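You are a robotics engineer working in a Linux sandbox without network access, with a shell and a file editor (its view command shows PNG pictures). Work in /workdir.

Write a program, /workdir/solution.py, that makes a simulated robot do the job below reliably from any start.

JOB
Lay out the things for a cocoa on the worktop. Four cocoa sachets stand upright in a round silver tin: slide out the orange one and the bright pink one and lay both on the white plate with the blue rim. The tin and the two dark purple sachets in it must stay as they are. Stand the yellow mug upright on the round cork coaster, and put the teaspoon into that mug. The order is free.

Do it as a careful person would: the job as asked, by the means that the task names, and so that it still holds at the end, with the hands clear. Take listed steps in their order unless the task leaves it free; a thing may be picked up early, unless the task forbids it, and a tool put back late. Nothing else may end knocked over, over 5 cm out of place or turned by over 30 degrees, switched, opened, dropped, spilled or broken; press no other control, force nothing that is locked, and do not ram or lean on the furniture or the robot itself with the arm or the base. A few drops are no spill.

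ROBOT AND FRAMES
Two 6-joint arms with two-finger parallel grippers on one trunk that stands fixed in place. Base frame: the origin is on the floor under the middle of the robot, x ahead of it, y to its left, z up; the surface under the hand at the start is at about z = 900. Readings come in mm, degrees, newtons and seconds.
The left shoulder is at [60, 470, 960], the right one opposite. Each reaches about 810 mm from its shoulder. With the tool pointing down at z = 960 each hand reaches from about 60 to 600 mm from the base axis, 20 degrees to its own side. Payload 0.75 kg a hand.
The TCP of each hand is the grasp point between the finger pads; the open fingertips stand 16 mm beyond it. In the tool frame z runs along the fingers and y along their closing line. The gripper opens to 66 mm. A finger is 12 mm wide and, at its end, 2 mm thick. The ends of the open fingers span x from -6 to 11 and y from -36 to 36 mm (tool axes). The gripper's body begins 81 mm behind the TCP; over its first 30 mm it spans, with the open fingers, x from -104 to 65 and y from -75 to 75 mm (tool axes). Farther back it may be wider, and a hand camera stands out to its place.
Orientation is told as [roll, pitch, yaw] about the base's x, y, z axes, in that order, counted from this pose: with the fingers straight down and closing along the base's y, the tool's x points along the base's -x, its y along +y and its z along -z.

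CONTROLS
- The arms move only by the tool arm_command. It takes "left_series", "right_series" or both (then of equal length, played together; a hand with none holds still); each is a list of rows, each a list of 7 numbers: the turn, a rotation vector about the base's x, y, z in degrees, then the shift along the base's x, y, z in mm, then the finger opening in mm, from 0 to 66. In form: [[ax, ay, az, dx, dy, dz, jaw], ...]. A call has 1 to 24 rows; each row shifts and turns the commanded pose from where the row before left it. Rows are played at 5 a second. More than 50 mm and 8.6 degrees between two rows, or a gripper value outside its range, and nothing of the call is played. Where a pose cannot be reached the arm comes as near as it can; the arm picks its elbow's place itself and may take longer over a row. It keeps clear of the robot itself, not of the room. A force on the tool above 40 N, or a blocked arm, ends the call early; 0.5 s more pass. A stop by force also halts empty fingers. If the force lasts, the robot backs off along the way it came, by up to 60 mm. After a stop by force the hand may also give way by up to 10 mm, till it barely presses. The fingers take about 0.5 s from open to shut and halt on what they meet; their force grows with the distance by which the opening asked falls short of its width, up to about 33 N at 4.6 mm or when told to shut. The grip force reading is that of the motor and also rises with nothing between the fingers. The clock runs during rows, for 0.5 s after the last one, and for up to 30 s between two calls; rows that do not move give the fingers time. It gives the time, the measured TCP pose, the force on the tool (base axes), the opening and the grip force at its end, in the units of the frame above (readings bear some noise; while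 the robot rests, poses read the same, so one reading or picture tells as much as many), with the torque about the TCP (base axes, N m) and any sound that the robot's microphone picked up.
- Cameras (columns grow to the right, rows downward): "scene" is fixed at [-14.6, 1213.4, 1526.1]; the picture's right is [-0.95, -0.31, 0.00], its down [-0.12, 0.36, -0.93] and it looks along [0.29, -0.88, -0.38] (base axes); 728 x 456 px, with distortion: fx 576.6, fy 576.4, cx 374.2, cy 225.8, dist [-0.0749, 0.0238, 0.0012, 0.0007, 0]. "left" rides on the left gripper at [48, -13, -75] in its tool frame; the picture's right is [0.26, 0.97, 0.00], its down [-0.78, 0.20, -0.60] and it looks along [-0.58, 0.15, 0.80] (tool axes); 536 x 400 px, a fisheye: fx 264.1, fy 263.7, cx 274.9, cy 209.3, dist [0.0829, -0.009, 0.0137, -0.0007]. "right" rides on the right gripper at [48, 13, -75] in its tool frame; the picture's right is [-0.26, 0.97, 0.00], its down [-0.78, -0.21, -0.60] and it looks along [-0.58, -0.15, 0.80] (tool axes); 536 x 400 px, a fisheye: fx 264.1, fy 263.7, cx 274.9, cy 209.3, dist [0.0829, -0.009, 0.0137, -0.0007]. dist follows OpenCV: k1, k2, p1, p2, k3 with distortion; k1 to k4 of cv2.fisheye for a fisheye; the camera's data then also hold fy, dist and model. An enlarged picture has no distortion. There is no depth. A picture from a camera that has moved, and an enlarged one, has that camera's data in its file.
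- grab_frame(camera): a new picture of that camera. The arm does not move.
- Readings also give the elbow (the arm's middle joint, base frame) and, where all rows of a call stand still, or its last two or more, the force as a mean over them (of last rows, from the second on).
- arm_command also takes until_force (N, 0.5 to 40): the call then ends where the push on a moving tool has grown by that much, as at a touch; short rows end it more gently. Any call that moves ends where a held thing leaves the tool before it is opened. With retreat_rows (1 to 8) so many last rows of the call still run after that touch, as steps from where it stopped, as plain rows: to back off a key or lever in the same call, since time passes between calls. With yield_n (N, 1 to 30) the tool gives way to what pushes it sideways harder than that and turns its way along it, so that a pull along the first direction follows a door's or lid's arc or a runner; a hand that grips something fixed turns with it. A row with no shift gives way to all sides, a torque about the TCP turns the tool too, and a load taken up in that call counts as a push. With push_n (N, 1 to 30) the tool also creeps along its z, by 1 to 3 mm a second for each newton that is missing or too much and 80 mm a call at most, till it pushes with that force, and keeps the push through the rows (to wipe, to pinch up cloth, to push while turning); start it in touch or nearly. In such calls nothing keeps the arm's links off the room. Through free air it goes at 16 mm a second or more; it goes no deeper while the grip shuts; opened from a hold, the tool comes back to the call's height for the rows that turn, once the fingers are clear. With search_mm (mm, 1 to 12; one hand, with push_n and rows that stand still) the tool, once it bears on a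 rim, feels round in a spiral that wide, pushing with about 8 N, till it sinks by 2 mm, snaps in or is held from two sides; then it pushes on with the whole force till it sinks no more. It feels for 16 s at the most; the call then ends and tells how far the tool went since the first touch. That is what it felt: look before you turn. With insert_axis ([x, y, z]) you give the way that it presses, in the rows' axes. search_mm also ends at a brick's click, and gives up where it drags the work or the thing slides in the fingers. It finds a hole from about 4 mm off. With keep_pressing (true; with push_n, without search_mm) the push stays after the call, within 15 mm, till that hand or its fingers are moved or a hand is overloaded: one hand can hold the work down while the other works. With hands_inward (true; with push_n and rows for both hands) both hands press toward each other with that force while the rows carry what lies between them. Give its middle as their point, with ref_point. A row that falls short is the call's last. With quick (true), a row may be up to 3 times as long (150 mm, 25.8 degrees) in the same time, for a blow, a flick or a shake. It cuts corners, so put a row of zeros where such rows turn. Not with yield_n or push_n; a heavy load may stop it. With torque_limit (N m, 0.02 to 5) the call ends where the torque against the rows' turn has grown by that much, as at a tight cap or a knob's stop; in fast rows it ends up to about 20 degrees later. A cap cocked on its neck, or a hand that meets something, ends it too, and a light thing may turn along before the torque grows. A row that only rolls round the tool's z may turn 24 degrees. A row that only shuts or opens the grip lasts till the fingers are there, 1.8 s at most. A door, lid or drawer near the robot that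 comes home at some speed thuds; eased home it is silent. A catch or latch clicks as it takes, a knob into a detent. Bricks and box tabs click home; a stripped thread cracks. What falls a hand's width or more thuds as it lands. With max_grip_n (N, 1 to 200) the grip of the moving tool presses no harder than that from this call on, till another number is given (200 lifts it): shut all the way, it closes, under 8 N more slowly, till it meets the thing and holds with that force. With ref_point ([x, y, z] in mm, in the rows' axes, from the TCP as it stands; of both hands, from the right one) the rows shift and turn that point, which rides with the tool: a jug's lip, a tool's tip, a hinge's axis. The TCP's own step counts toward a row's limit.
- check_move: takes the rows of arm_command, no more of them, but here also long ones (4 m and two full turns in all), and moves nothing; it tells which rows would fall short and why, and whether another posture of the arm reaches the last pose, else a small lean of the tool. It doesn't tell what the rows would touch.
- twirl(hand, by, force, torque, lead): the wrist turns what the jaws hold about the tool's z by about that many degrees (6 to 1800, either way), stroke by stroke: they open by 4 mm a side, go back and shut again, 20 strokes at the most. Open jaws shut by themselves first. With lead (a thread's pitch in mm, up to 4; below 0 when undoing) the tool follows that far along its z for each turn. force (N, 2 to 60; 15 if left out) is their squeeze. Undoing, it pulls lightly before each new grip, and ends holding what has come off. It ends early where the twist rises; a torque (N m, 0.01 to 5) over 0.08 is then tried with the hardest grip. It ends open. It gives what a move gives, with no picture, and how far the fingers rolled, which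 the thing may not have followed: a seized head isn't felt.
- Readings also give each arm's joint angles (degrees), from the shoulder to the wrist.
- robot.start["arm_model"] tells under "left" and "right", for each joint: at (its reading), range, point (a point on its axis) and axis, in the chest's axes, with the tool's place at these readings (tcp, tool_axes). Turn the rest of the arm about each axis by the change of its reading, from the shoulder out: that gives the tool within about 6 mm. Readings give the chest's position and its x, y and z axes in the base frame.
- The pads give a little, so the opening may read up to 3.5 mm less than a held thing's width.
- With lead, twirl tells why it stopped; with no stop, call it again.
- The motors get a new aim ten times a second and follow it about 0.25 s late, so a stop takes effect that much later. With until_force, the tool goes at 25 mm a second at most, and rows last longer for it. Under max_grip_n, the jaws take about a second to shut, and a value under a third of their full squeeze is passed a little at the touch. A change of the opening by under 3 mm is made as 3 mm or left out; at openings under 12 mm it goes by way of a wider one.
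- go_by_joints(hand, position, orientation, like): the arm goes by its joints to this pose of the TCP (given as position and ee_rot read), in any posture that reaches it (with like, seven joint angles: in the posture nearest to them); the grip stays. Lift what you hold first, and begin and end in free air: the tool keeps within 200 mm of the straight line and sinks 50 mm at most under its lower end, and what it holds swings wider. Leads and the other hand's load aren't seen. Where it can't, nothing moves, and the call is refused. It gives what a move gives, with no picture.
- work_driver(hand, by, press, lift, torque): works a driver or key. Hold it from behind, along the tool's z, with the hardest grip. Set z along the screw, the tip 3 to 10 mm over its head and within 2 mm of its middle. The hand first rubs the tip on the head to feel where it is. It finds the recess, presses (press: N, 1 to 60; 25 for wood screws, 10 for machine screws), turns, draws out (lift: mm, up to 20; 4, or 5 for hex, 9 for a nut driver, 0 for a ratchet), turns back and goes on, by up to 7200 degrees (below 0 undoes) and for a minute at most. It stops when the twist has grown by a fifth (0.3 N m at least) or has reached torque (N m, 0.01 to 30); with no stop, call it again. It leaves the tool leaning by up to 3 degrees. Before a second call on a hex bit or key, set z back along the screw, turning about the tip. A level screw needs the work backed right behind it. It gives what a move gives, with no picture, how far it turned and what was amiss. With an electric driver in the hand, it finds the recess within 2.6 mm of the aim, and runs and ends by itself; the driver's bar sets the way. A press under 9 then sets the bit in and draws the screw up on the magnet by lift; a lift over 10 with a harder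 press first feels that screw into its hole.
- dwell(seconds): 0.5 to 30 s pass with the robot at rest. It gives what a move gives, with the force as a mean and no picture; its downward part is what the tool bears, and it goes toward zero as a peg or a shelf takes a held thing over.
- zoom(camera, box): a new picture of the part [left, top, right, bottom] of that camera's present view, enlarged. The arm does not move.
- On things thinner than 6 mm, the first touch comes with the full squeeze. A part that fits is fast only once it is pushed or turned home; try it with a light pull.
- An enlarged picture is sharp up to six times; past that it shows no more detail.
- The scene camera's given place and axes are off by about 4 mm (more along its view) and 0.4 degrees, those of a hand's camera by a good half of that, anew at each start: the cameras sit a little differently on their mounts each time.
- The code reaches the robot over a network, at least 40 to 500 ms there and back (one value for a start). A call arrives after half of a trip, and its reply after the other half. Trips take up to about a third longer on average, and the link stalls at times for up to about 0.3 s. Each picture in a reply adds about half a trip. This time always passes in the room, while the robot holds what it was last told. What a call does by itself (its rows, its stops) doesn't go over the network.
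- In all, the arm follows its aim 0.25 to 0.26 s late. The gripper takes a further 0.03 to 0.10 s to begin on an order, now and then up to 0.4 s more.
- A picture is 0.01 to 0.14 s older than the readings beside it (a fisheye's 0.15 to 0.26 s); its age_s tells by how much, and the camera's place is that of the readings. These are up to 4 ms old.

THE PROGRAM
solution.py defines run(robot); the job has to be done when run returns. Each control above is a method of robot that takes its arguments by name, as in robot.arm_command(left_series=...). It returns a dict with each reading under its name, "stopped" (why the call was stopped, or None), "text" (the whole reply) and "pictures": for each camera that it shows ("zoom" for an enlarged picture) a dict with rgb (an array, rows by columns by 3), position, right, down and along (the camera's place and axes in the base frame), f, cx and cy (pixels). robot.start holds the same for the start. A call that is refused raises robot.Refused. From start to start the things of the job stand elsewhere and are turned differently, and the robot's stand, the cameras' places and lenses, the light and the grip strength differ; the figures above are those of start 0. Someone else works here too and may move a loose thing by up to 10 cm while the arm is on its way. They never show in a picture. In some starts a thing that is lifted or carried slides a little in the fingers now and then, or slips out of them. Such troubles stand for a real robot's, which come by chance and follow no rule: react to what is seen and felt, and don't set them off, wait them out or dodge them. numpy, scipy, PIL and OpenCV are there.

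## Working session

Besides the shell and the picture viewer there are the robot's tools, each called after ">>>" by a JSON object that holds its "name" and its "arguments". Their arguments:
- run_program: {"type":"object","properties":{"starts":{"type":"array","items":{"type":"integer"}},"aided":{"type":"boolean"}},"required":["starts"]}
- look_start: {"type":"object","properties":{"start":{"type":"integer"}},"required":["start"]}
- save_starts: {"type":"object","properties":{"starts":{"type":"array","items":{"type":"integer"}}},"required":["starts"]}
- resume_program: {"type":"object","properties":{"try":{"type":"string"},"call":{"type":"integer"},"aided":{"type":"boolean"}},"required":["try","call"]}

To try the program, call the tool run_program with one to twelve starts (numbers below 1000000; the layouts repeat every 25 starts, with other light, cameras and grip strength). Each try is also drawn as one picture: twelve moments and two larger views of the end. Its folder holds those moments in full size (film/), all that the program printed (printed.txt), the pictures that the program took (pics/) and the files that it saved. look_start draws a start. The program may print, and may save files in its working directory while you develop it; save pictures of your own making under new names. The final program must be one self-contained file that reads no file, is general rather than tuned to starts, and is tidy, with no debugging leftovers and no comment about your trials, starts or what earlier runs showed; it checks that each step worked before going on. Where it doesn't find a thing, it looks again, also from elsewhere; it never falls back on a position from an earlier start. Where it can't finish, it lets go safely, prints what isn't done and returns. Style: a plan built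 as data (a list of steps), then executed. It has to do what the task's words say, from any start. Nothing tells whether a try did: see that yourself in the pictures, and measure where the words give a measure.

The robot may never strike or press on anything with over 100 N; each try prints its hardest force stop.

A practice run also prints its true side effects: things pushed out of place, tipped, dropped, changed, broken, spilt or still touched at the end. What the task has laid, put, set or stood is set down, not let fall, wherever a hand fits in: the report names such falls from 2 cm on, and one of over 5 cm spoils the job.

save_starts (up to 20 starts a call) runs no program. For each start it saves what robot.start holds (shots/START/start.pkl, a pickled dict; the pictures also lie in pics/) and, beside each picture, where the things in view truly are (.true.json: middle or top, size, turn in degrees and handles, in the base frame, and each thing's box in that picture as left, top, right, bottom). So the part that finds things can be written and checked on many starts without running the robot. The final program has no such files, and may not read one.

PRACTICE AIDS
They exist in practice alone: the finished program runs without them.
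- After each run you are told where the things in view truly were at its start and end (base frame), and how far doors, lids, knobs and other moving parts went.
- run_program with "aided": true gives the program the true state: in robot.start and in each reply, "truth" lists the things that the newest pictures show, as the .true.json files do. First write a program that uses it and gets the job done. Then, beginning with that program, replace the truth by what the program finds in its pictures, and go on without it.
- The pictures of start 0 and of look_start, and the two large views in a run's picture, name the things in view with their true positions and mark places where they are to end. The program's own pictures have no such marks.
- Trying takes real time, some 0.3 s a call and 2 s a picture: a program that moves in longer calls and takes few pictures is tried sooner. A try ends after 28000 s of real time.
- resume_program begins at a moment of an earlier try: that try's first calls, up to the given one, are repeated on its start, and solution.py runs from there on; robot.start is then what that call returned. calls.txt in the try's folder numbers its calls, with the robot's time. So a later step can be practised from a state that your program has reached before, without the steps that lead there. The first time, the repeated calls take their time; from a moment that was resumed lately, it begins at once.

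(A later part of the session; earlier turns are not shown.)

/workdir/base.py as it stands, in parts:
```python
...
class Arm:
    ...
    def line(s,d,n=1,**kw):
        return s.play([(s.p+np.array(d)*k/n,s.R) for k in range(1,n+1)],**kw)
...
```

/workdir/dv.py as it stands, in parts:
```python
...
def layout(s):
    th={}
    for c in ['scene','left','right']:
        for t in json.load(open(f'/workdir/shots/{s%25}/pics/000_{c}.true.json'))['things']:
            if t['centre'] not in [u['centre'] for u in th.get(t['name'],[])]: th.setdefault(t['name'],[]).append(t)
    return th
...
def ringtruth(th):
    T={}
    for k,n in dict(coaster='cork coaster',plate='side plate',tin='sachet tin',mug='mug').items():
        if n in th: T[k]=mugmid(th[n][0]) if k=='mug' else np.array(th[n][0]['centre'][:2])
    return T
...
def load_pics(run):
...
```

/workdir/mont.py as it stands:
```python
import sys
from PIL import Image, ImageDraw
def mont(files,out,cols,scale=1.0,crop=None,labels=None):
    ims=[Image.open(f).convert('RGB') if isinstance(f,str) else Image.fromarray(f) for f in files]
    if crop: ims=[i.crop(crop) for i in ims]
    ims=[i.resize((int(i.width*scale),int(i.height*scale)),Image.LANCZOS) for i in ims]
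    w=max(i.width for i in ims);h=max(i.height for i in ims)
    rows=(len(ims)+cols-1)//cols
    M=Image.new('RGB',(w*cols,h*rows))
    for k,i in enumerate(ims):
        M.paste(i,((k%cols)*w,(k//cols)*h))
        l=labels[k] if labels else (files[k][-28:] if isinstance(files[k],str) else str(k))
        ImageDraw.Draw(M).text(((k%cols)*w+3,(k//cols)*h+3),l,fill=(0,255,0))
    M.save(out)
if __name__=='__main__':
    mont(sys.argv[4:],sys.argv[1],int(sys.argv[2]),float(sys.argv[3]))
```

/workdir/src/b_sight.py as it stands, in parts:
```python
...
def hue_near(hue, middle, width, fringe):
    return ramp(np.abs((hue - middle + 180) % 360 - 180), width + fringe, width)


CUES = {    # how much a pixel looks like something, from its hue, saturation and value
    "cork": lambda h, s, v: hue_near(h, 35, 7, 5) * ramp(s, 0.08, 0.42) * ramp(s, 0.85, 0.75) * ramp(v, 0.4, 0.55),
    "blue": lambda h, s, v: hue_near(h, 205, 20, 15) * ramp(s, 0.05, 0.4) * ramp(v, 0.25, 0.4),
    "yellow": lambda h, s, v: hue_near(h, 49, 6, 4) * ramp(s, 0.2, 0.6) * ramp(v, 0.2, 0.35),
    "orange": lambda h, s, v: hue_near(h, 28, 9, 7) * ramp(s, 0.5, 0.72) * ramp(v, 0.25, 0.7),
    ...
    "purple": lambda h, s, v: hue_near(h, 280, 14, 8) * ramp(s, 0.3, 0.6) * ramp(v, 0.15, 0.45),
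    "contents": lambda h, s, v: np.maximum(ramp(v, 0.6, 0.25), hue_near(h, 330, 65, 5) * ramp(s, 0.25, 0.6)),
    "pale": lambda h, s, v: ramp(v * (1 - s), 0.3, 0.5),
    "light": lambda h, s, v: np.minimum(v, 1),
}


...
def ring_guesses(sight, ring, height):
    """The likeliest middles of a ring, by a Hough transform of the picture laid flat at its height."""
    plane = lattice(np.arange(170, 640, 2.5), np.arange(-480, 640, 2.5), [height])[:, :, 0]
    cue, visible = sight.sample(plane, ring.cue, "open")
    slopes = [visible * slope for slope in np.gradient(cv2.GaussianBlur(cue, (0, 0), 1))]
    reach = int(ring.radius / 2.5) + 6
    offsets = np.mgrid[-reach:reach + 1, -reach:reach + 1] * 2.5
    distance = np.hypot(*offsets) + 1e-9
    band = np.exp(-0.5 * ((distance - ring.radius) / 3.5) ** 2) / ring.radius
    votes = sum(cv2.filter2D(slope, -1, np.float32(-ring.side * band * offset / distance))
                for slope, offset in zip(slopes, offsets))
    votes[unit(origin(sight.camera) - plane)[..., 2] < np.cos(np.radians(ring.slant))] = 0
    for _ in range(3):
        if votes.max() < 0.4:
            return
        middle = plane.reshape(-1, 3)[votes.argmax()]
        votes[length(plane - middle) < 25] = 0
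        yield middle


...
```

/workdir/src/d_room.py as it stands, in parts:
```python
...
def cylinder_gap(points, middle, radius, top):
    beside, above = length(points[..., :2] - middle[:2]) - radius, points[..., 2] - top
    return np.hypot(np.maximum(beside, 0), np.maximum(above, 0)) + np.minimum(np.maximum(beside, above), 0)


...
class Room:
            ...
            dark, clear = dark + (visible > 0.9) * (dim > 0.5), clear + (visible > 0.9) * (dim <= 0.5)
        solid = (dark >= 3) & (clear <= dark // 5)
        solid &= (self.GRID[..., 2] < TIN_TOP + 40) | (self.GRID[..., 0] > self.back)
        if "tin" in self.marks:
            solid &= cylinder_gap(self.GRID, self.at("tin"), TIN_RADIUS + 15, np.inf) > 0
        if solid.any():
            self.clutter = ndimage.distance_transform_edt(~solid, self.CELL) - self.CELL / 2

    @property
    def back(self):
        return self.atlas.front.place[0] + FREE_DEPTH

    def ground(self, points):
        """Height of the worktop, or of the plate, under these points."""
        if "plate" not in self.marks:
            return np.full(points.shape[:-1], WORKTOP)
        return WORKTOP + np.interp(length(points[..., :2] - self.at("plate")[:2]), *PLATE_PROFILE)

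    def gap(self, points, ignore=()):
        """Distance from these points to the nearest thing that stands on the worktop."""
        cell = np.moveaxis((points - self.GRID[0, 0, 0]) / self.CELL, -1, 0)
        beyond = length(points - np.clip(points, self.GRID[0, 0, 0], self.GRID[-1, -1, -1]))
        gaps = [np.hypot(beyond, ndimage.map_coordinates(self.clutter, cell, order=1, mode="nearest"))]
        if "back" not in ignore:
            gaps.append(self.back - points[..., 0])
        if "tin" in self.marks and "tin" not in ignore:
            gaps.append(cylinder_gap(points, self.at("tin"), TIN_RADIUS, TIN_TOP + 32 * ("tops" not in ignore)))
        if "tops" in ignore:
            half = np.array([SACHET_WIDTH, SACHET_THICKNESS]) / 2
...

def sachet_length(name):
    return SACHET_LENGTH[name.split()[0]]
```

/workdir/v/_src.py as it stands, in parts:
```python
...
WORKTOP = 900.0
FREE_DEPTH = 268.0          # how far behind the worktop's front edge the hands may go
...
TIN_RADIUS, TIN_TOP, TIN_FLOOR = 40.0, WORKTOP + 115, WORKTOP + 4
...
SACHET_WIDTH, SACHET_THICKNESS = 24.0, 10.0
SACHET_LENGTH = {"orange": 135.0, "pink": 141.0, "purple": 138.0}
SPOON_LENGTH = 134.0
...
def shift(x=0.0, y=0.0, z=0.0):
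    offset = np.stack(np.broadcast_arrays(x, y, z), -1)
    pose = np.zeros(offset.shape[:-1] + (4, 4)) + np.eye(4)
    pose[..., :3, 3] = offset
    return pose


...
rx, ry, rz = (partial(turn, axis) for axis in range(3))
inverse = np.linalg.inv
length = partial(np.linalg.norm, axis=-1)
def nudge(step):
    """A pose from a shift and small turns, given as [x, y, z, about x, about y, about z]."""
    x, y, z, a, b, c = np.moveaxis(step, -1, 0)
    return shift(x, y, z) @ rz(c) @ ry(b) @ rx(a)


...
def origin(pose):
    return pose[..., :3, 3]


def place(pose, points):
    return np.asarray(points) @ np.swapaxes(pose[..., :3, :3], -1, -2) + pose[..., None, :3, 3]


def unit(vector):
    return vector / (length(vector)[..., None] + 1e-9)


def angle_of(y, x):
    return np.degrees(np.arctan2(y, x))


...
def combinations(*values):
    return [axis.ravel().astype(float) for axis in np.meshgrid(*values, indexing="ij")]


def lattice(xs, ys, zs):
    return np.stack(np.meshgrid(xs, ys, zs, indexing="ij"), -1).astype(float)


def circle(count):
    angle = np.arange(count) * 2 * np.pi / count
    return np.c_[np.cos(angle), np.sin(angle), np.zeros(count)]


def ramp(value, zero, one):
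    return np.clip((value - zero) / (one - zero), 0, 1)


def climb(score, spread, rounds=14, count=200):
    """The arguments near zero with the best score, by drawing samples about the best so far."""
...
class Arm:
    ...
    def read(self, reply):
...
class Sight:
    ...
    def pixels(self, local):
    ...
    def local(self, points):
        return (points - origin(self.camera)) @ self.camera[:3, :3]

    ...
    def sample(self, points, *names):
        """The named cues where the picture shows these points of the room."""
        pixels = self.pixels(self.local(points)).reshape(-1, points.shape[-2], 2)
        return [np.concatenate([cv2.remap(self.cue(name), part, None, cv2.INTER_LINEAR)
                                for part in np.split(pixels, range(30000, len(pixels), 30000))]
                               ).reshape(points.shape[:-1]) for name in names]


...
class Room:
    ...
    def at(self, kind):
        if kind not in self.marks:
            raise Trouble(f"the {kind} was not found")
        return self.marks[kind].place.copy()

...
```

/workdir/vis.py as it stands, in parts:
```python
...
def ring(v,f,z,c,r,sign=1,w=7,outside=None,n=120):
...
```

View /workdir/v/a.png

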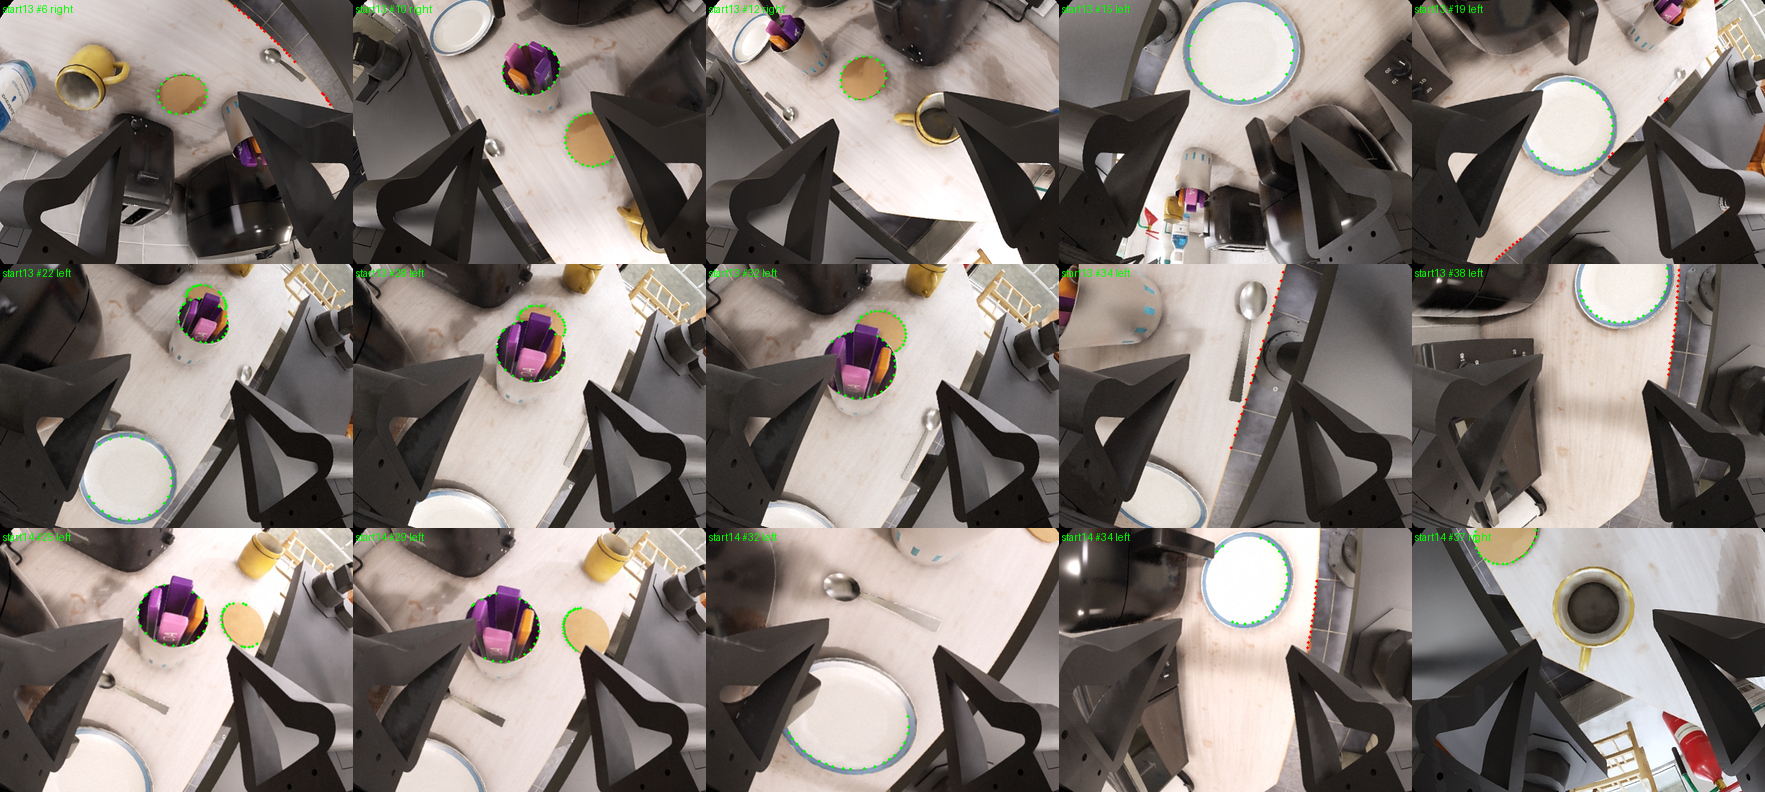

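```bash
cd /workdir && cat > t17.py <<'E'
from dv import *
ims=[];lab=[];J={}
def crop(S,X,r,size=300):
    u=S.pixels(S.local(np.array(X,float)));w=r*264/length(X-origin(S.camera))
    M=np.array([[size/2/w,0,size/2-u[0]*size/2/w],[0,size/2/w,size/2-u[1]*size/2/w]])
    return cv2.warpAffine(S.lens['rgb'],M,(size,size),flags=cv2.INTER_CUBIC)
for s in (11,13,14,22):
    job,out=load_pics(f'006_start{s}');J[s]=job,out;th=layout(s);T=ringtruth(th)
    for k,X,r in ((0,np.r_[T['mug'],975],70),(2,np.r_[T['mug'],975],70),(-1,np.r_[T['mug'],975],70),(6,np.r_[T['tin'],1025],55),(8,th['teaspoon'][0]['centre'],80)):
        ims.append(crop(out[k][1],np.array(X,float),r));lab.append(f'{s} #{out[k][0]}')
mont(ims,'v/a.png',5,1,labels=lab)
pickle.dump(0,open('/dev/null','wb'))
E
python3 t17.py && echo ok
```

```text
ok
```

View /workdir/v/a.png

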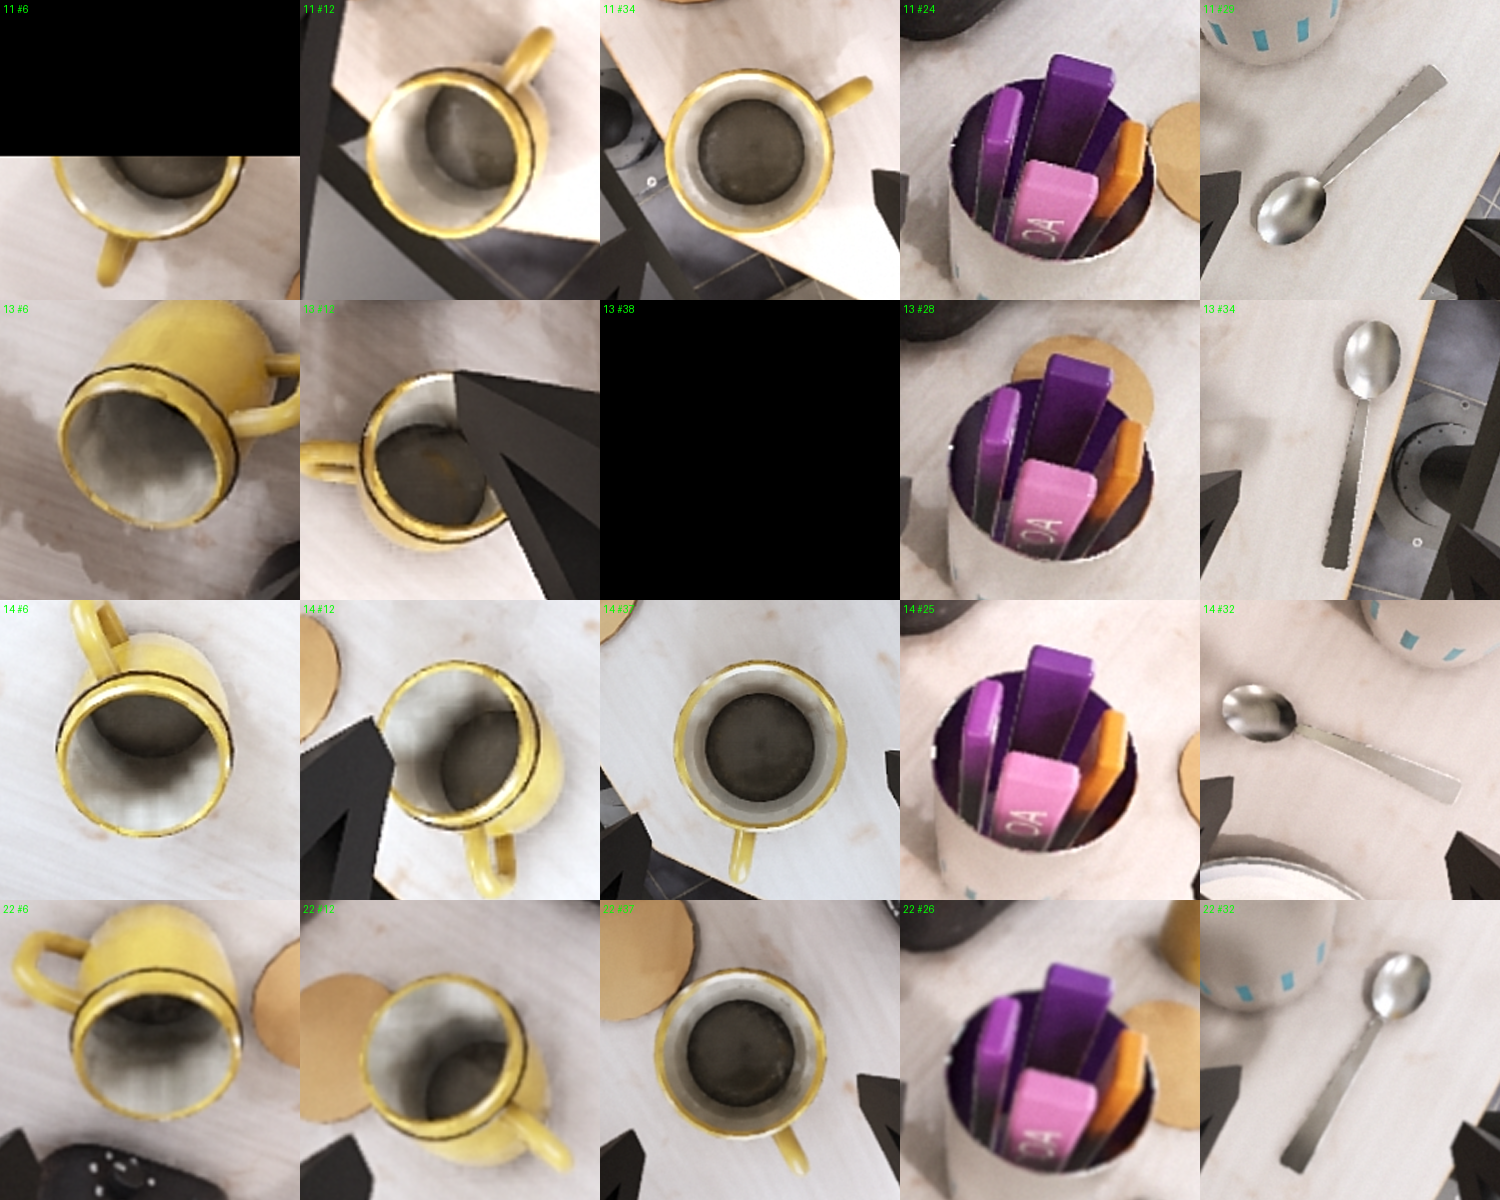

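```bash
cd /workdir && cat > t18.py <<'E'
from dv import *
ims=[]
for s in (11,13,14,22):
    job,out=load_pics(f'006_start{s}');th=layout(s);T=ringtruth(th);g=np.mean([job.room.at(k)[:2]-T[k] for k in ('tin','plate')],0)
    t=th['teaspoon'][0];S=out[8][1];F=shift(*(np.array(t['centre'][:2])+g),903)@rz(t['yaw'])
    P=place(F,lattice(np.arange(-75,75,.2),np.arange(-20,20,.2),[0])[:,:,0].swapaxes(0,1).reshape(-1,3)).reshape(200,750,3)
    im=cv2.remap(S.lens['rgb'],S.pixels(S.local(P)),None,cv2.INTER_CUBIC)
    for x in range(-70,71,10): cv2.line(im,(375+5*x,0),(375+5*x,12),(255,0,0));cv2.line(im,(375+5*x,188),(375+5*x,200),(255,0,0))
    for y in range(-15,16,5): cv2.line(im,(0,100+5*y),(12,100+5*y),(255,0,0));cv2.line(im,(738,100+5*y),(750,100+5*y),(255,0,0))
    ims.append(im);print(s,'cam in spoon frame',place(inverse(F),origin(S.camera)[None]))
    for i,S,_ in out:
        S.cues.update(h=S.hsv[0],s=S.hsv[1],v=S.hsv[2]);o=[]
        for nm,P in (('rim',np.r_[T['mug']+g,987]+34.5*circle(40)),('cork',np.r_[T['coaster']+g,905]+35*circle(40))):
            h,sa,v,op=S.sample(P[None],'h','s','v','open');ok=(op>.9)&(sa>.25)
            if ok.sum()>15: o.append('%s n%d h%s s%s'%(nm,ok.sum(),np.percentile(h[ok],[15,50,85]).round(),np.percentile(sa[ok]*100,[15,50,85]).round()))
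        if S.arm.name=='right': print('   ',i,o)
mont(ims,'v/a.png',2,1)
E
python3 t18.py
```

```text
11 cam in spoon frame [[ 42.    9.  185.9]]
    6 ['cork n40 h[34. 36. 36.] s[41. 44. 49.]']
    10 ['cork n40 h[34. 36. 37.] s[40. 42. 45.]']
    12 ['rim n24 h[51. 53. 63.] s[31. 37. 41.]', 'cork n29 h[34. 37. 37.] s[41. 43. 47.]']
    34 ['rim n27 h[49. 53. 60.] s[32. 40. 47.]']
13 cam in spoon frame [[ -1.3   3.9 192.2]]
    6 ['rim n33 h[41. 46. 49.] s[33. 37. 45.]', 'cork n40 h[31. 33. 35.] s[43. 46. 53.]']
    10 ['cork n28 h[31. 35. 36.] s[41. 43. 52.]']
    12 ['rim n17 h[41. 44. 50.] s[29. 46. 52.]', 'cork n40 h[31. 34. 36.] s[42. 45. 52.]']
14 cam in spoon frame [[ -4.5   4.7 190.5]]
    6 ['rim n40 h[45. 47. 50.] s[36. 47. 53.]', 'cork n40 h[36. 37. 38.] s[37. 39. 42.]']
    10 ['rim n38 h[45. 46. 50.] s[37. 42. 44.]', 'cork n40 h[37. 38. 39.] s[34. 37. 42.]']
    12 ['rim n30 h[46. 49. 51.] s[35. 42. 49.]', 'cork n40 h[36. 37. 38.] s[36. 40. 42.]']
    37 ['rim n36 h[43. 46. 49.] s[38. 50. 54.]', 'cork n20 h[37. 38. 39.] s[35. 37. 39.]']
22 cam in spoon frame [[-38.    2.2 185.8]]
    6 ['rim n37 h[42. 43. 46.] s[31. 42. 51.]', 'cork n40 h[34. 35. 38.] s[39. 42. 47.]']
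    10 ['rim n28 h[42. 43. 46.] s[33. 43. 51.]', 'cork n40 h[35. 36. 39.] s[35. 40. 45.]']
    12 ['rim n38 h[41. 44. 46.] s[37. 46. 49.]', 'cork n34 h[34. 38. 39.] s[37. 40. 46.]']
    37 ['rim n38 h[37. 41. 46.] s[32. 46. 52.]', 'cork n40 h[34. 35. 39.] s[37. 43. 47.]']
```

View /workdir/v/a.png

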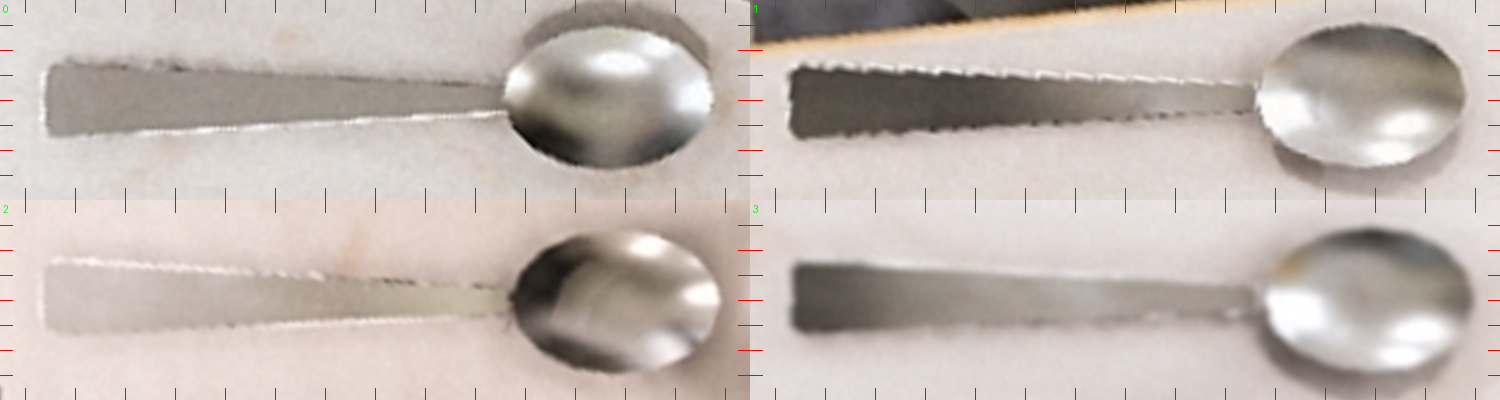

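```bash
cd /workdir/src && python3 - <<'E'
s=open('b_sight.py').read()
old=s[s.index('    cue, visible = sight.sample(plane, ring.cue, "open")\n    slopes'):s.index('    votes[unit(origin')]
new='''    cue, visible = sight.sample(plane, ring.cue, "open")
    cue = cv2.dilate(cue, np.ones((3, 3))) * visible
    reach = int(ring.radius / 2.5) + 8
    inward = ring.side * (ring.radius - 2.5 * np.hypot(*np.mgrid[-reach:reach + 1, -reach:reach + 1]))
    on, off = (np.exp(-0.5 * ((inward - middle) / 2.5) ** 2) for middle in (3, -9))
    votes = cv2.filter2D(cue, -1, on / on.sum() - off / off.sum(), borderType=cv2.BORDER_CONSTANT)
'''
s=s.replace(old,new).replace("if votes.max() < 0.4:","if votes.max() < 0.2:")
s=s.replace('"cork": lambda h, s, v: hue_near(h, 35, 7, 5) * ramp(s, 0.08, 0.42)','"cork": lambda h, s, v: hue_near(h, 33, 8, 5) * ramp(s, 0.08, 0.36)')
s=s.replace('"yellow": lambda h, s, v: hue_near(h, 49, 6, 4) * ramp(s, 0.2, 0.6)','"yellow": lambda h, s, v: hue_near(h, 53, 12, 6) * ramp(s, 0.14, 0.42)')
open('b_sight.py','w').write(s)
E
cat > c_find.py <<'E'


# ----------------------------------------------------------------------- sachets, spoon and handle

def sachet_length(name):
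    return SACHET_LENGTH[name.split()[0]]


def sachet_points(name):
    return lattice((-12, 12), (-5, 5), np.linspace(0, -sachet_length(name), 6)).reshape(-1, 3)


def sachet_edges(name, rounding):
    """Samples along the twelve edges of a sachet: points, the way to the next, and the two faces."""
    half = np.array([SACHET_WIDTH, SACHET_THICKNESS, sachet_length(name)]) / 2
    core, axes, samples = half - rounding, np.eye(3), []
    for axis, count in enumerate((5, 2, 18)):
        run = axes[axis] * 2 * core[axis] / count
        for one, other in zip(*combinations((-1, 1), (-1, 1))):
            faces = one * axes[axis - 1], other * axes[axis - 2]
            middle = core * sum(faces) - half * axes[2]
            samples += [(middle + (k - (count - 1) / 2) * run, run, *faces) for k in range(count)]
    return np.swapaxes(samples, 0, 1)


def sachet_match(name, poses, sights, blur, rounding=2.0):
    """For how many mm the outline of a sachet in these poses follows the edge of its colour."""
    points, run, one, other = sachet_edges(name, rounding)
    total = 0
    for sight in sights:
        rays = unit(points - origin(inverse(poses) @ sight.camera)[:, None])
        across = np.cross(run, rays)
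        on_outline = (rays * one).sum(-1) * (rays * other).sum(-1) < 0
        outward = unit(across) * np.sign((across * (one + other)).sum(-1))[..., None]
        (inner, _), (outer, visible) = (
            sight.sample(place(poses, points + outward * (rounding + side)), name.split()[0], "open")
            for side in (-blur, blur))
        total = total + (on_outline * length(across) * visible * (inner - outer)).sum(1)
    return total / len(sights)


def fit_sachet(name, pose, sights, spread, strain=lambda poses: 0):
    """The pose near this one that matches the pictures best, and how well it does."""
    for blur, scale in ((2.2, 1.0), (0.9, 0.4)):
        def score(steps):
            poses = pose @ nudge(steps)
            return sachet_match(name, poses, sights, blur) - strain(poses)
        pose = pose @ nudge(climb(score, scale * np.array(spread), rounds=9, count=160))
    return pose, sachet_match(name, pose[None], sights, 1.8)[0]


def find_standing(name, tin, sights, taken=()):
    """The sachet of this colour among those standing in the tin, or None."""
    size = sachet_length(name)
    x, y, heading = combinations(np.arange(-36, 37, 4), np.arange(-36, 37, 4), range(0, 180, 30))
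    poses = (shift(tin[0] + x, tin[1] + y, TIN_FLOOR + size) @ rz(heading))[np.hypot(x, y) < 38]
    for other in taken:
        poses = poses[length(origin(poses) - origin(other)) > 20]

    def strain(poses):
        foot = origin(poses @ shift(z=-size))
        lean = length(poses[:, :2, 2])
        return (((foot[:, 2] - TIN_FLOOR) / (2.5 if name == "purple" else 1.0)) ** 2 + 40 * lean
                + np.maximum(length(foot[:, :2] - tin[:2]) - 34, 0) ** 2)

    pose = poses[sachet_match(name, poses, sights, 3.0).argmax()]
    pose, match = fit_sachet(name, pose, sights, (4, 4, 2, 4, 4, 16), strain)
    return pose if match > 25 else None


def find_lying(name, sight, room):
    """The sachet of this colour lying on the worktop or the plate, or None."""
    plane = lattice(np.arange(room.front, room.back + 60, 2), np.arange(-450, 620, 2), [WORKTOP + 14])[:, :, 0]
    cue, visible = sight.sample(plane, name, "open")
    coloured = (cue * visible > 0.35) & (unit(origin(sight.camera) - plane)[..., 2] > 0.5)
    coloured[coloured] = ~room.hidden_by_tin(sight, plane[coloured])
    labels, count = ndimage.label(ndimage.binary_closing(coloured, iterations=3))
    if not count:
        return None
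    patch = plane[labels == np.bincount(labels.ravel())[1:].argmax() + 1]
    if len(patch) < 200:
        return None
    middle, along = patch.mean(0), np.linalg.eigh(np.cov(patch[:, :2].T))[1][:, 1]
    size = sachet_length(name)
    ends = np.array([middle + side * size / 2 * np.r_[along, 0] for side in (-1, 1)])
    found = []
    for roll, half in ((90, SACHET_THICKNESS / 2), (0, SACHET_WIDTH / 2)):
        def strain(poses):
            spine = place(poses, np.linspace(0, -size, 8)[:, None] * [0, 0, 1])
            rest = (spine[..., 2] - room.ground(spine)).min(1) - half
            return (rest / 2.5) ** 2 + 150 * poses[:, 2, 0 if roll else 1] ** 2
        pose = (shift(middle[0], middle[1], room.ground(ends).mean() + half) @ rz(angle_of(along[1], along[0]))
                @ ry(90) @ rz(roll) @ shift(z=size / 2))
        found.append(fit_sachet(name, pose, [sight], (4, 4, 8, 2.5, 2.5, 3), strain))
    pose, match = max(found, key=lambda each: each[1])
    return pose if match > 70 else None


def spoon_outline():
    """Points on the outline of a spoon whose handle ends at the origin, and the outward directions."""
    x, side = combinations(np.linspace(3, 90, 26), (-1, 1))
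    bowl = circle(30)[np.r_[0:14, 17:30]]
    points = np.r_[np.c_[x, side * spoon_width(x) / 2, np.full(52, 2)],
                   [[0, y, 2] for y in (-4, 0, 4)],
                   bowl * [20, 13.6, 0] + [114, 0, 7]]
    return points, unit(np.r_[np.c_[0.05 + 0 * x, side, 0 * x], [[-1, 0, 0]] * 3, bowl * [13.6, 20, 0]])


def spoon_width(from_end):
    return 14.6 - 0.098 * from_end


def spoon_match(poses, sight, blur):
    """How much of a spoon's outline in these poses lies on steps or lines of brightness (0 to 1)."""
    points, outward = spoon_outline()
    (inner, _), (middle, _), (outer, visible) = (
        sight.sample(place(poses, points + side * outward), "shade", "open") for side in (-blur, 0, blur))
    contrast = np.abs(inner - outer) + np.abs(middle - (inner + outer) / 2)
    return (visible * contrast / (contrast + 0.12)).mean(1)


def fit_spoon(pose, sight, spread, pivot=70):
    for blur, scale in ((2.0, 1.0), (1.0, 0.4)):
        def moved(steps):
            return pose @ shift(pivot) @ nudge(steps) @ shift(-pivot)
        pose = moved(climb(lambda steps: spoon_match(moved(steps), sight, blur), scale * np.array(spread), rounds=9))
    return pose


def find_spoon(sight, room):
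    """The spoon lying on the worktop and the share of its outline that was seen, or None."""
    cell = 1.5
    plane = lattice(np.arange(room.front - 30, room.back + 30, cell), np.arange(-330, 480, cell), [WORKTOP + 4])[:, :, 0]
    shade, visible = sight.sample(plane, "shade", "open")
    usable = (visible > 0.9) & (unit(origin(sight.camera) - plane)[..., 2] > 0.55) & (plane[..., 0] > room.front + 2)
    colours = cv2.dilate(np.max(sight.sample(plane, "cork", "yellow", "blue", "contents"), 0), np.ones((3, 3)))
    usable &= ndimage.uniform_filter(colours, 25) < 0.5
    along_x, along_y = np.gradient(shade)
    strength = usable / (along_x ** 2 + along_y ** 2 + 0.025 ** 2)
    field = [cv2.GaussianBlur(np.float32(part * strength), (0, 0), 0.9)
             for part in (along_x ** 2 - along_y ** 2, 2 * along_x * along_y)]
    points, outward = spoon_outline()
    centred, in_bowl = (points - [SPOON_LENGTH / 2, 0, 0]) / cell, points[:, 0] > 92
    reach = int(SPOON_LENGTH / 2 / cell) + 2
    field = [np.pad(part, reach) for part in field]
    best, pose = 0.0, None
    for heading in range(0, 360, 3):
        doubled = np.radians(2 * (angle_of(outward[:, 1], outward[:, 0]) + heading))
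        votes = np.zeros((2,) + shade.shape, np.float32)
        for (i, j, _), bowl, angle in zip(np.rint(place(rz(heading), centred)).astype(int) + reach, in_bowl, doubled):
            for part, weight in zip(field, (np.cos(angle), np.sin(angle))):
                votes[int(bowl)] += np.float32(weight) * part[i:i + shade.shape[0], j:j + shade.shape[1]]
        votes = np.sqrt(np.maximum(votes[0], 0) * np.maximum(votes[1], 0) / (in_bowl.sum() * (~in_bowl).sum()))
        if votes.max() > best:
            best, (x, y, _) = votes.max(), plane.reshape(-1, 3)[votes.argmax()]
            pose = shift(x, y, WORKTOP) @ rz(heading) @ shift(-SPOON_LENGTH / 2)
    if best < 0.1:
        return None
    return fit_spoon(pose, sight, (2, 2, 0, 0, 0, 2)), best


def find_handle(mug, sights):
    """The heading of the mug's handle, or None."""
    headings = np.arange(0, 360, 3)
    loop = np.array([(46, -16), (55, -17), (64, -21), (70, -30), (72, -40), (68, -52), (58, -62)])
    total, seen = 0, 0
    for sight in sights:
        (on, visible), (left, _), (right, _) = (
            sight.sample(mug + place(rz(headings), np.insert(loop, 1, side, 1)), "yellow", "open")
            for side in (0, -11, 11))
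        total, seen = total + (visible * (on - (left + right) / 2)).sum(1), seen + visible.sum(1)
    share = ndimage.gaussian_filter1d(total / (seen + 2), 1, mode="wrap")
    return float(headings[share.argmax()]) if share.max() > 0.2 else None
E
python3 - <<'E'
s=open('/workdir/src/d_room.py').read()
s=s[:s.index('\n\ndef sachet_length')]+'\n'
s=s.rstrip('\n')+'\n'
s=s.replace('''    @property
    def back(self):
        return self.atlas.front.place[0] + FREE_DEPTH
''','''    @property
    def front(self):
        return self.atlas.front.place[0]

    @property
    def back(self):
        return self.front + FREE_DEPTH

    def hidden_by_tin(self, sight, points):
        """Whether the tin, or a sachet in it, stands between the camera and these points."""
        lines = np.linspace(points, origin(sight.camera), 24)
        return (cylinder_gap(lines, self.at("tin"), TIN_RADIUS + 5, TIN_TOP + 36) < 0).any(0)
''')
open('/workdir/src/d_room.py','w').write(s)
s=open('/workdir/src/b_sight.py').read()
s=s.replace('''    "light": lambda h, s, v: np.minimum(v, 1),
''','''    "light": lambda h, s, v: np.minimum(v, 1),
    "shade": lambda h, s, v: np.log(v * (1 - s / 2) + 0.15),
''')
open('/workdir/src/b_sight.py','w').write(s)
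E
cd /workdir && cat > t19.py <<'E'
from dv import *
for s in (11,13,14,22):
    job,out=load_pics(f'006_start{s}');room=job.room;th=layout(s);T=ringtruth(th);g=np.mean([room.at(k)[:2]-T[k] for k in ('tin','plate')],0)
    print('==',s,'gauge',g,{k:room.at(k)[:2]-T[k]-g for k in room.marks},len(room.atlas.landmarks),[''.join(k[0] for k in S.seen) for _,S,_ in out])
    print(' handle',[find_handle(room.at('mug'),[S]) for _,S,_ in out if 'mug' in S.seen],th['mug'][0]['yaw']%360)
    t=th['teaspoon'][0];t0=time.time();o=[]
    for i,S,_ in out:
        f=find_spoon(S,room)
        if f: o.append('#%d %.2f m%.2f e%s a%.0f'%(i,f[1],spoon_match(f[0][None],S,1.5)[0],(origin(f[0]@shift(67))[:2]-g-t['centre'][:2]).round(1),(angle_of(f[0][1,0],f[0][0,0])-t['yaw']+180)%360-180))
    print(' spoon',o,'%.1fs'%((time.time()-t0)/len(out)))
    for ks in ([5],[6],[5,6,7]):
        t0=time.time();SS=[out[k][1] for k in ks];o=[];tk=[]
        for n in ('pink','orange','purple','purple'):
            p=find_standing(n,room.at('tin'),SS,tk if n=='purple' else ())
            if p is None: o.append(None);continue
            if n=='purple': tk.append(p)
            o.append('%s a%.0f l%.0f m%.0f'%(origin(p)-room.at('tin'),angle_of(p[1,1],p[0,1])%180,np.degrees(length(p[:2,2])),sachet_match(n,p[None],SS,1.8)[0]))
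        print(' ',ks,o,'%.1fs'%(time.time()-t0))
E
python3 t19.py
```

```text
== 11 gauge [-1.7 -2. ] {'plate': array([0.2, 0.6]), 'coaster': array([-0.2,  0.6]), 'mug': array([2.4, 1.9]), 'tin': array([-0.2, -0.6])} 5 ['c', 'ct', 'cm', 'p', 'p', 'cpt', 'ct', 'ct', '', 'p', 'm']
 handle [3.0, 0.0] 2.0
 spoon ['#6 0.33 m0.33 e[138.3 -43.9] a152', '#10 0.65 m0.71 e[-0.5  0.7] a1', '#12 0.65 m0.68 e[-0.2  0.9] a1', '#15 0.41 m0.48 e[128.9 206.8] a-154', '#19 0.42 m0.50 e[118.7 165.6] a173', '#21 0.64 m0.64 e[ 0.3 -0.1] a0', '#24 0.50 m0.62 e[ 0.2 -0.2] a0', '#26 0.58 m0.68 e[0.4 0.6] a1', '#29 0.55 m0.73 e[ 0.3 -0.4] a0', '#31 0.36 m0.47 e[ 81.1 288.5] a65', '#34 0.24 m0.46 e[   1.5 -308.9] a-100'] 0.9s
  [5] ['[-9.2 19.7 29.7] a117 l0 m56', '[-19.7  -5.   23.9] a23 l0 m35', '[ 21.3 -17.6  26.8] a97 l4 m37', '[19.5  9.8 26.6] a21 l4 m33'] 0.6s
  [6] ['[-9.3 20.5 29.9] a114 l1 m57', '[-21.  -28.7  23.1] a8 l7 m46', '[26.3 -8.1 25.7] a50 l0 m41', '[17.5  9.3 27. ] a40 l1 m41'] 0.6s
  [5, 6, 7] ['[-9.1 20.5 29.8] a113 l1 m51', '[-20.1  -6.3  23.6] a23 l0 m36', '[17.3 -2.2 26.9] a147 l0 m26', '[  7.9 -21.4  27.5] a108 l4 m38'] 1.6s
== 13 gauge [-2.1 -1.3] {'plate': array([0.1, 0.6]), 'coaster': array([-0.4, -0.7]), 'mug': array([-0.1,  2.1]), 'tin': array([-0.1, -0.6])} 5 ['cm', 'ct', 'cm', 'p', 'p', 'cpt', 'ct', 'ct', '', 'p']
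 handle [126.0, 126.0] 125.0
 spoon ['#6 0.62 m0.75 e[-1.2  0.5] a-1', '#10 0.43 m0.55 e[ 88.7 195.5] a82', '#12 0.57 m0.73 e[0.2 1.3] a-1', '#15 0.34 m0.44 e[183.5 248. ] a3', '#19 0.45 m0.43 e[181.2 -32.5] a-172', '#22 0.34 m0.47 e[ -7.8 256.4] a-1', '#28 0.34 m0.40 e[ 93.7 185.6] a99', '#32 0.51 m0.48 e[0.9 1.6] a3', '#34 0.66 m0.79 e[-0.1  1. ] a-1', '#38 0.34 m0.47 e[136.3 352.9] a73'] 0.9s
  [5] ['[-9.2 20.2 29.8] a115 l0 m59', '[-19.3  -5.8  23.9] a24 l0 m38', '[ 19.5 -15.3  27. ] a116 l2 m39', '[19.6 10.2 26.7] a22 l4 m41'] 0.6s
  [6] ['[-9.1 20.2 30.2] a112 l1 m55', '[-20.6 -25.9  23.2] a9 l6 m48', '[  8. -23.  26.] a110 l3 m35', '[20.8  0.7 26.7] a8 l0 m39'] 0.7s
  [5, 6, 7] ['[-9.2 20.3 29.8] a114 l1 m49', '[-19.8  -6.3  23.7] a23 l0 m37', '[17.  -2.5 27.1] a148 l2 m26', '[  8.1 -22.   26.7] a109 l4 m39'] 1.7s
== 14 gauge [ 4.4 -0.4] {'coaster': array([ 1.1, -0.2]), 'tin': array([ 0.4, -0.7]), 'mug': array([-0.1, -0.2]), 'plate': array([-0.4,  0.7])} 5 ['cm', 'ctm', 'cm', '', 'cpt', 'ct', 'ct', 'ct', 'p', 'p', 'cm']
 handle [228.0, 228.0, 231.0, 228.0] 230.0
 spoon ['#6 0.28 m0.43 e[ 121.4 -225.2] a79', '#10 0.39 m0.39 e[ 38.8 -79.7] a-121', '#12 0.41 m0.43 e[ 119.2 -235.6] a81', '#15 0.59 m0.65 e[ 1.2 -1.2] a0', '#19 0.61 m0.64 e[0.  0.1] a0', '#22 0.39 m0.49 e[ 127.9 -265.3] a-86', '#25 0.37 m0.51 e[ 129.2 -276.4] a-84', '#29 0.34 m0.49 e[ 130.1 -273.3] a-82', '#32 0.45 m0.63 e[ 0.4 -0.1] a0', '#34 0.40 m0.41 e[ 68.9 181.7] a-70', '#37 0.24 m0.37 e[ -42.  -440.3] a-162'] 0.8s
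  [5] ['[-7.1 20.9 29.7] a113 l2 m30', '[-16.2 -22.2  23.2] a24 l7 m40', '[22.4  0.2 26.9] a169 l1 m28', '[  1.8 -21.6  27. ] a87 l1 m29'] 0.6s
  [6] ['[-9.1 20.2 30.4] a107 l1 m41', '[-17.4 -26.   23.2] a14 l8 m57', None, None] 0.6s
  [5, 6, 7] ['[-9.1 20.5 30.1] a110 l1 m32', '[-18.  -21.6  23.4] a13 l6 m36', '[  7.6 -20.5  28.6] a108 l3 m34', None] 1.5s
== 22 gauge [-3.4  3.2] {'coaster': array([ 0.1, -0.7]), 'mug': array([ 0.2, -2.1]), 'tin': array([-0. , -0.6]), 'plate': array([0. , 0.6])} 5 ['cm', 'ctm', 'cm', 'p', 'p', 'cpt', 'ct', 'ct', '', 'p', 'cm']
 handle [267.0, 270.0, 270.0, 267.0] 269.0
 spoon ['#6 0.30 m0.45 e[ 201.7 -174.5] a-2', '#10 0.60 m0.70 e[-0.4  1.4] a-0', '#12 0.49 m0.47 e[0.9 0.8] a-1', '#15 0.39 m0.35 e[129. -47.] a-148', '#19 0.55 m0.48 e[0.9 1.4] a0', '#21 0.66 m0.58 e[0.4 0. ] a-1', '#26 0.65 m0.61 e[ 0.  -0.3] a-1', '#29 0.70 m0.68 e[0. 0.] a0', '#32 0.69 m0.71 e[0.4 0.3] a0', '#35 0.39 m0.43 e[138.  242.5] a33', '#37 0.24 m0.42 e[ 108.5 -243.3] a-159'] 0.8s
  [5] ['[-9.6 20.  30.2] a115 l0 m51', '[-21.2 -16.2  23.4] a11 l5 m38', '[ 31.4 -15.8  27. ] a11 l1 m31', '[  8.  -21.8  26. ] a109 l5 m42'] 0.6s
  [6] ['[-9.6 20.1 30.7] a115 l0 m54', '[-21.  -21.2  23.6] a10 l5 m48', '[19.6  7.6 26. ] a21 l2 m32', None] 0.6s
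  [5, 6, 7] ['[-9.7 20.2 30.4] a115 l0 m46', '[-19.1 -20.1  24. ] a13 l3 m33', '[  7.3 -20.9  27.9] a107 l3 m42', None] 1.5s
```

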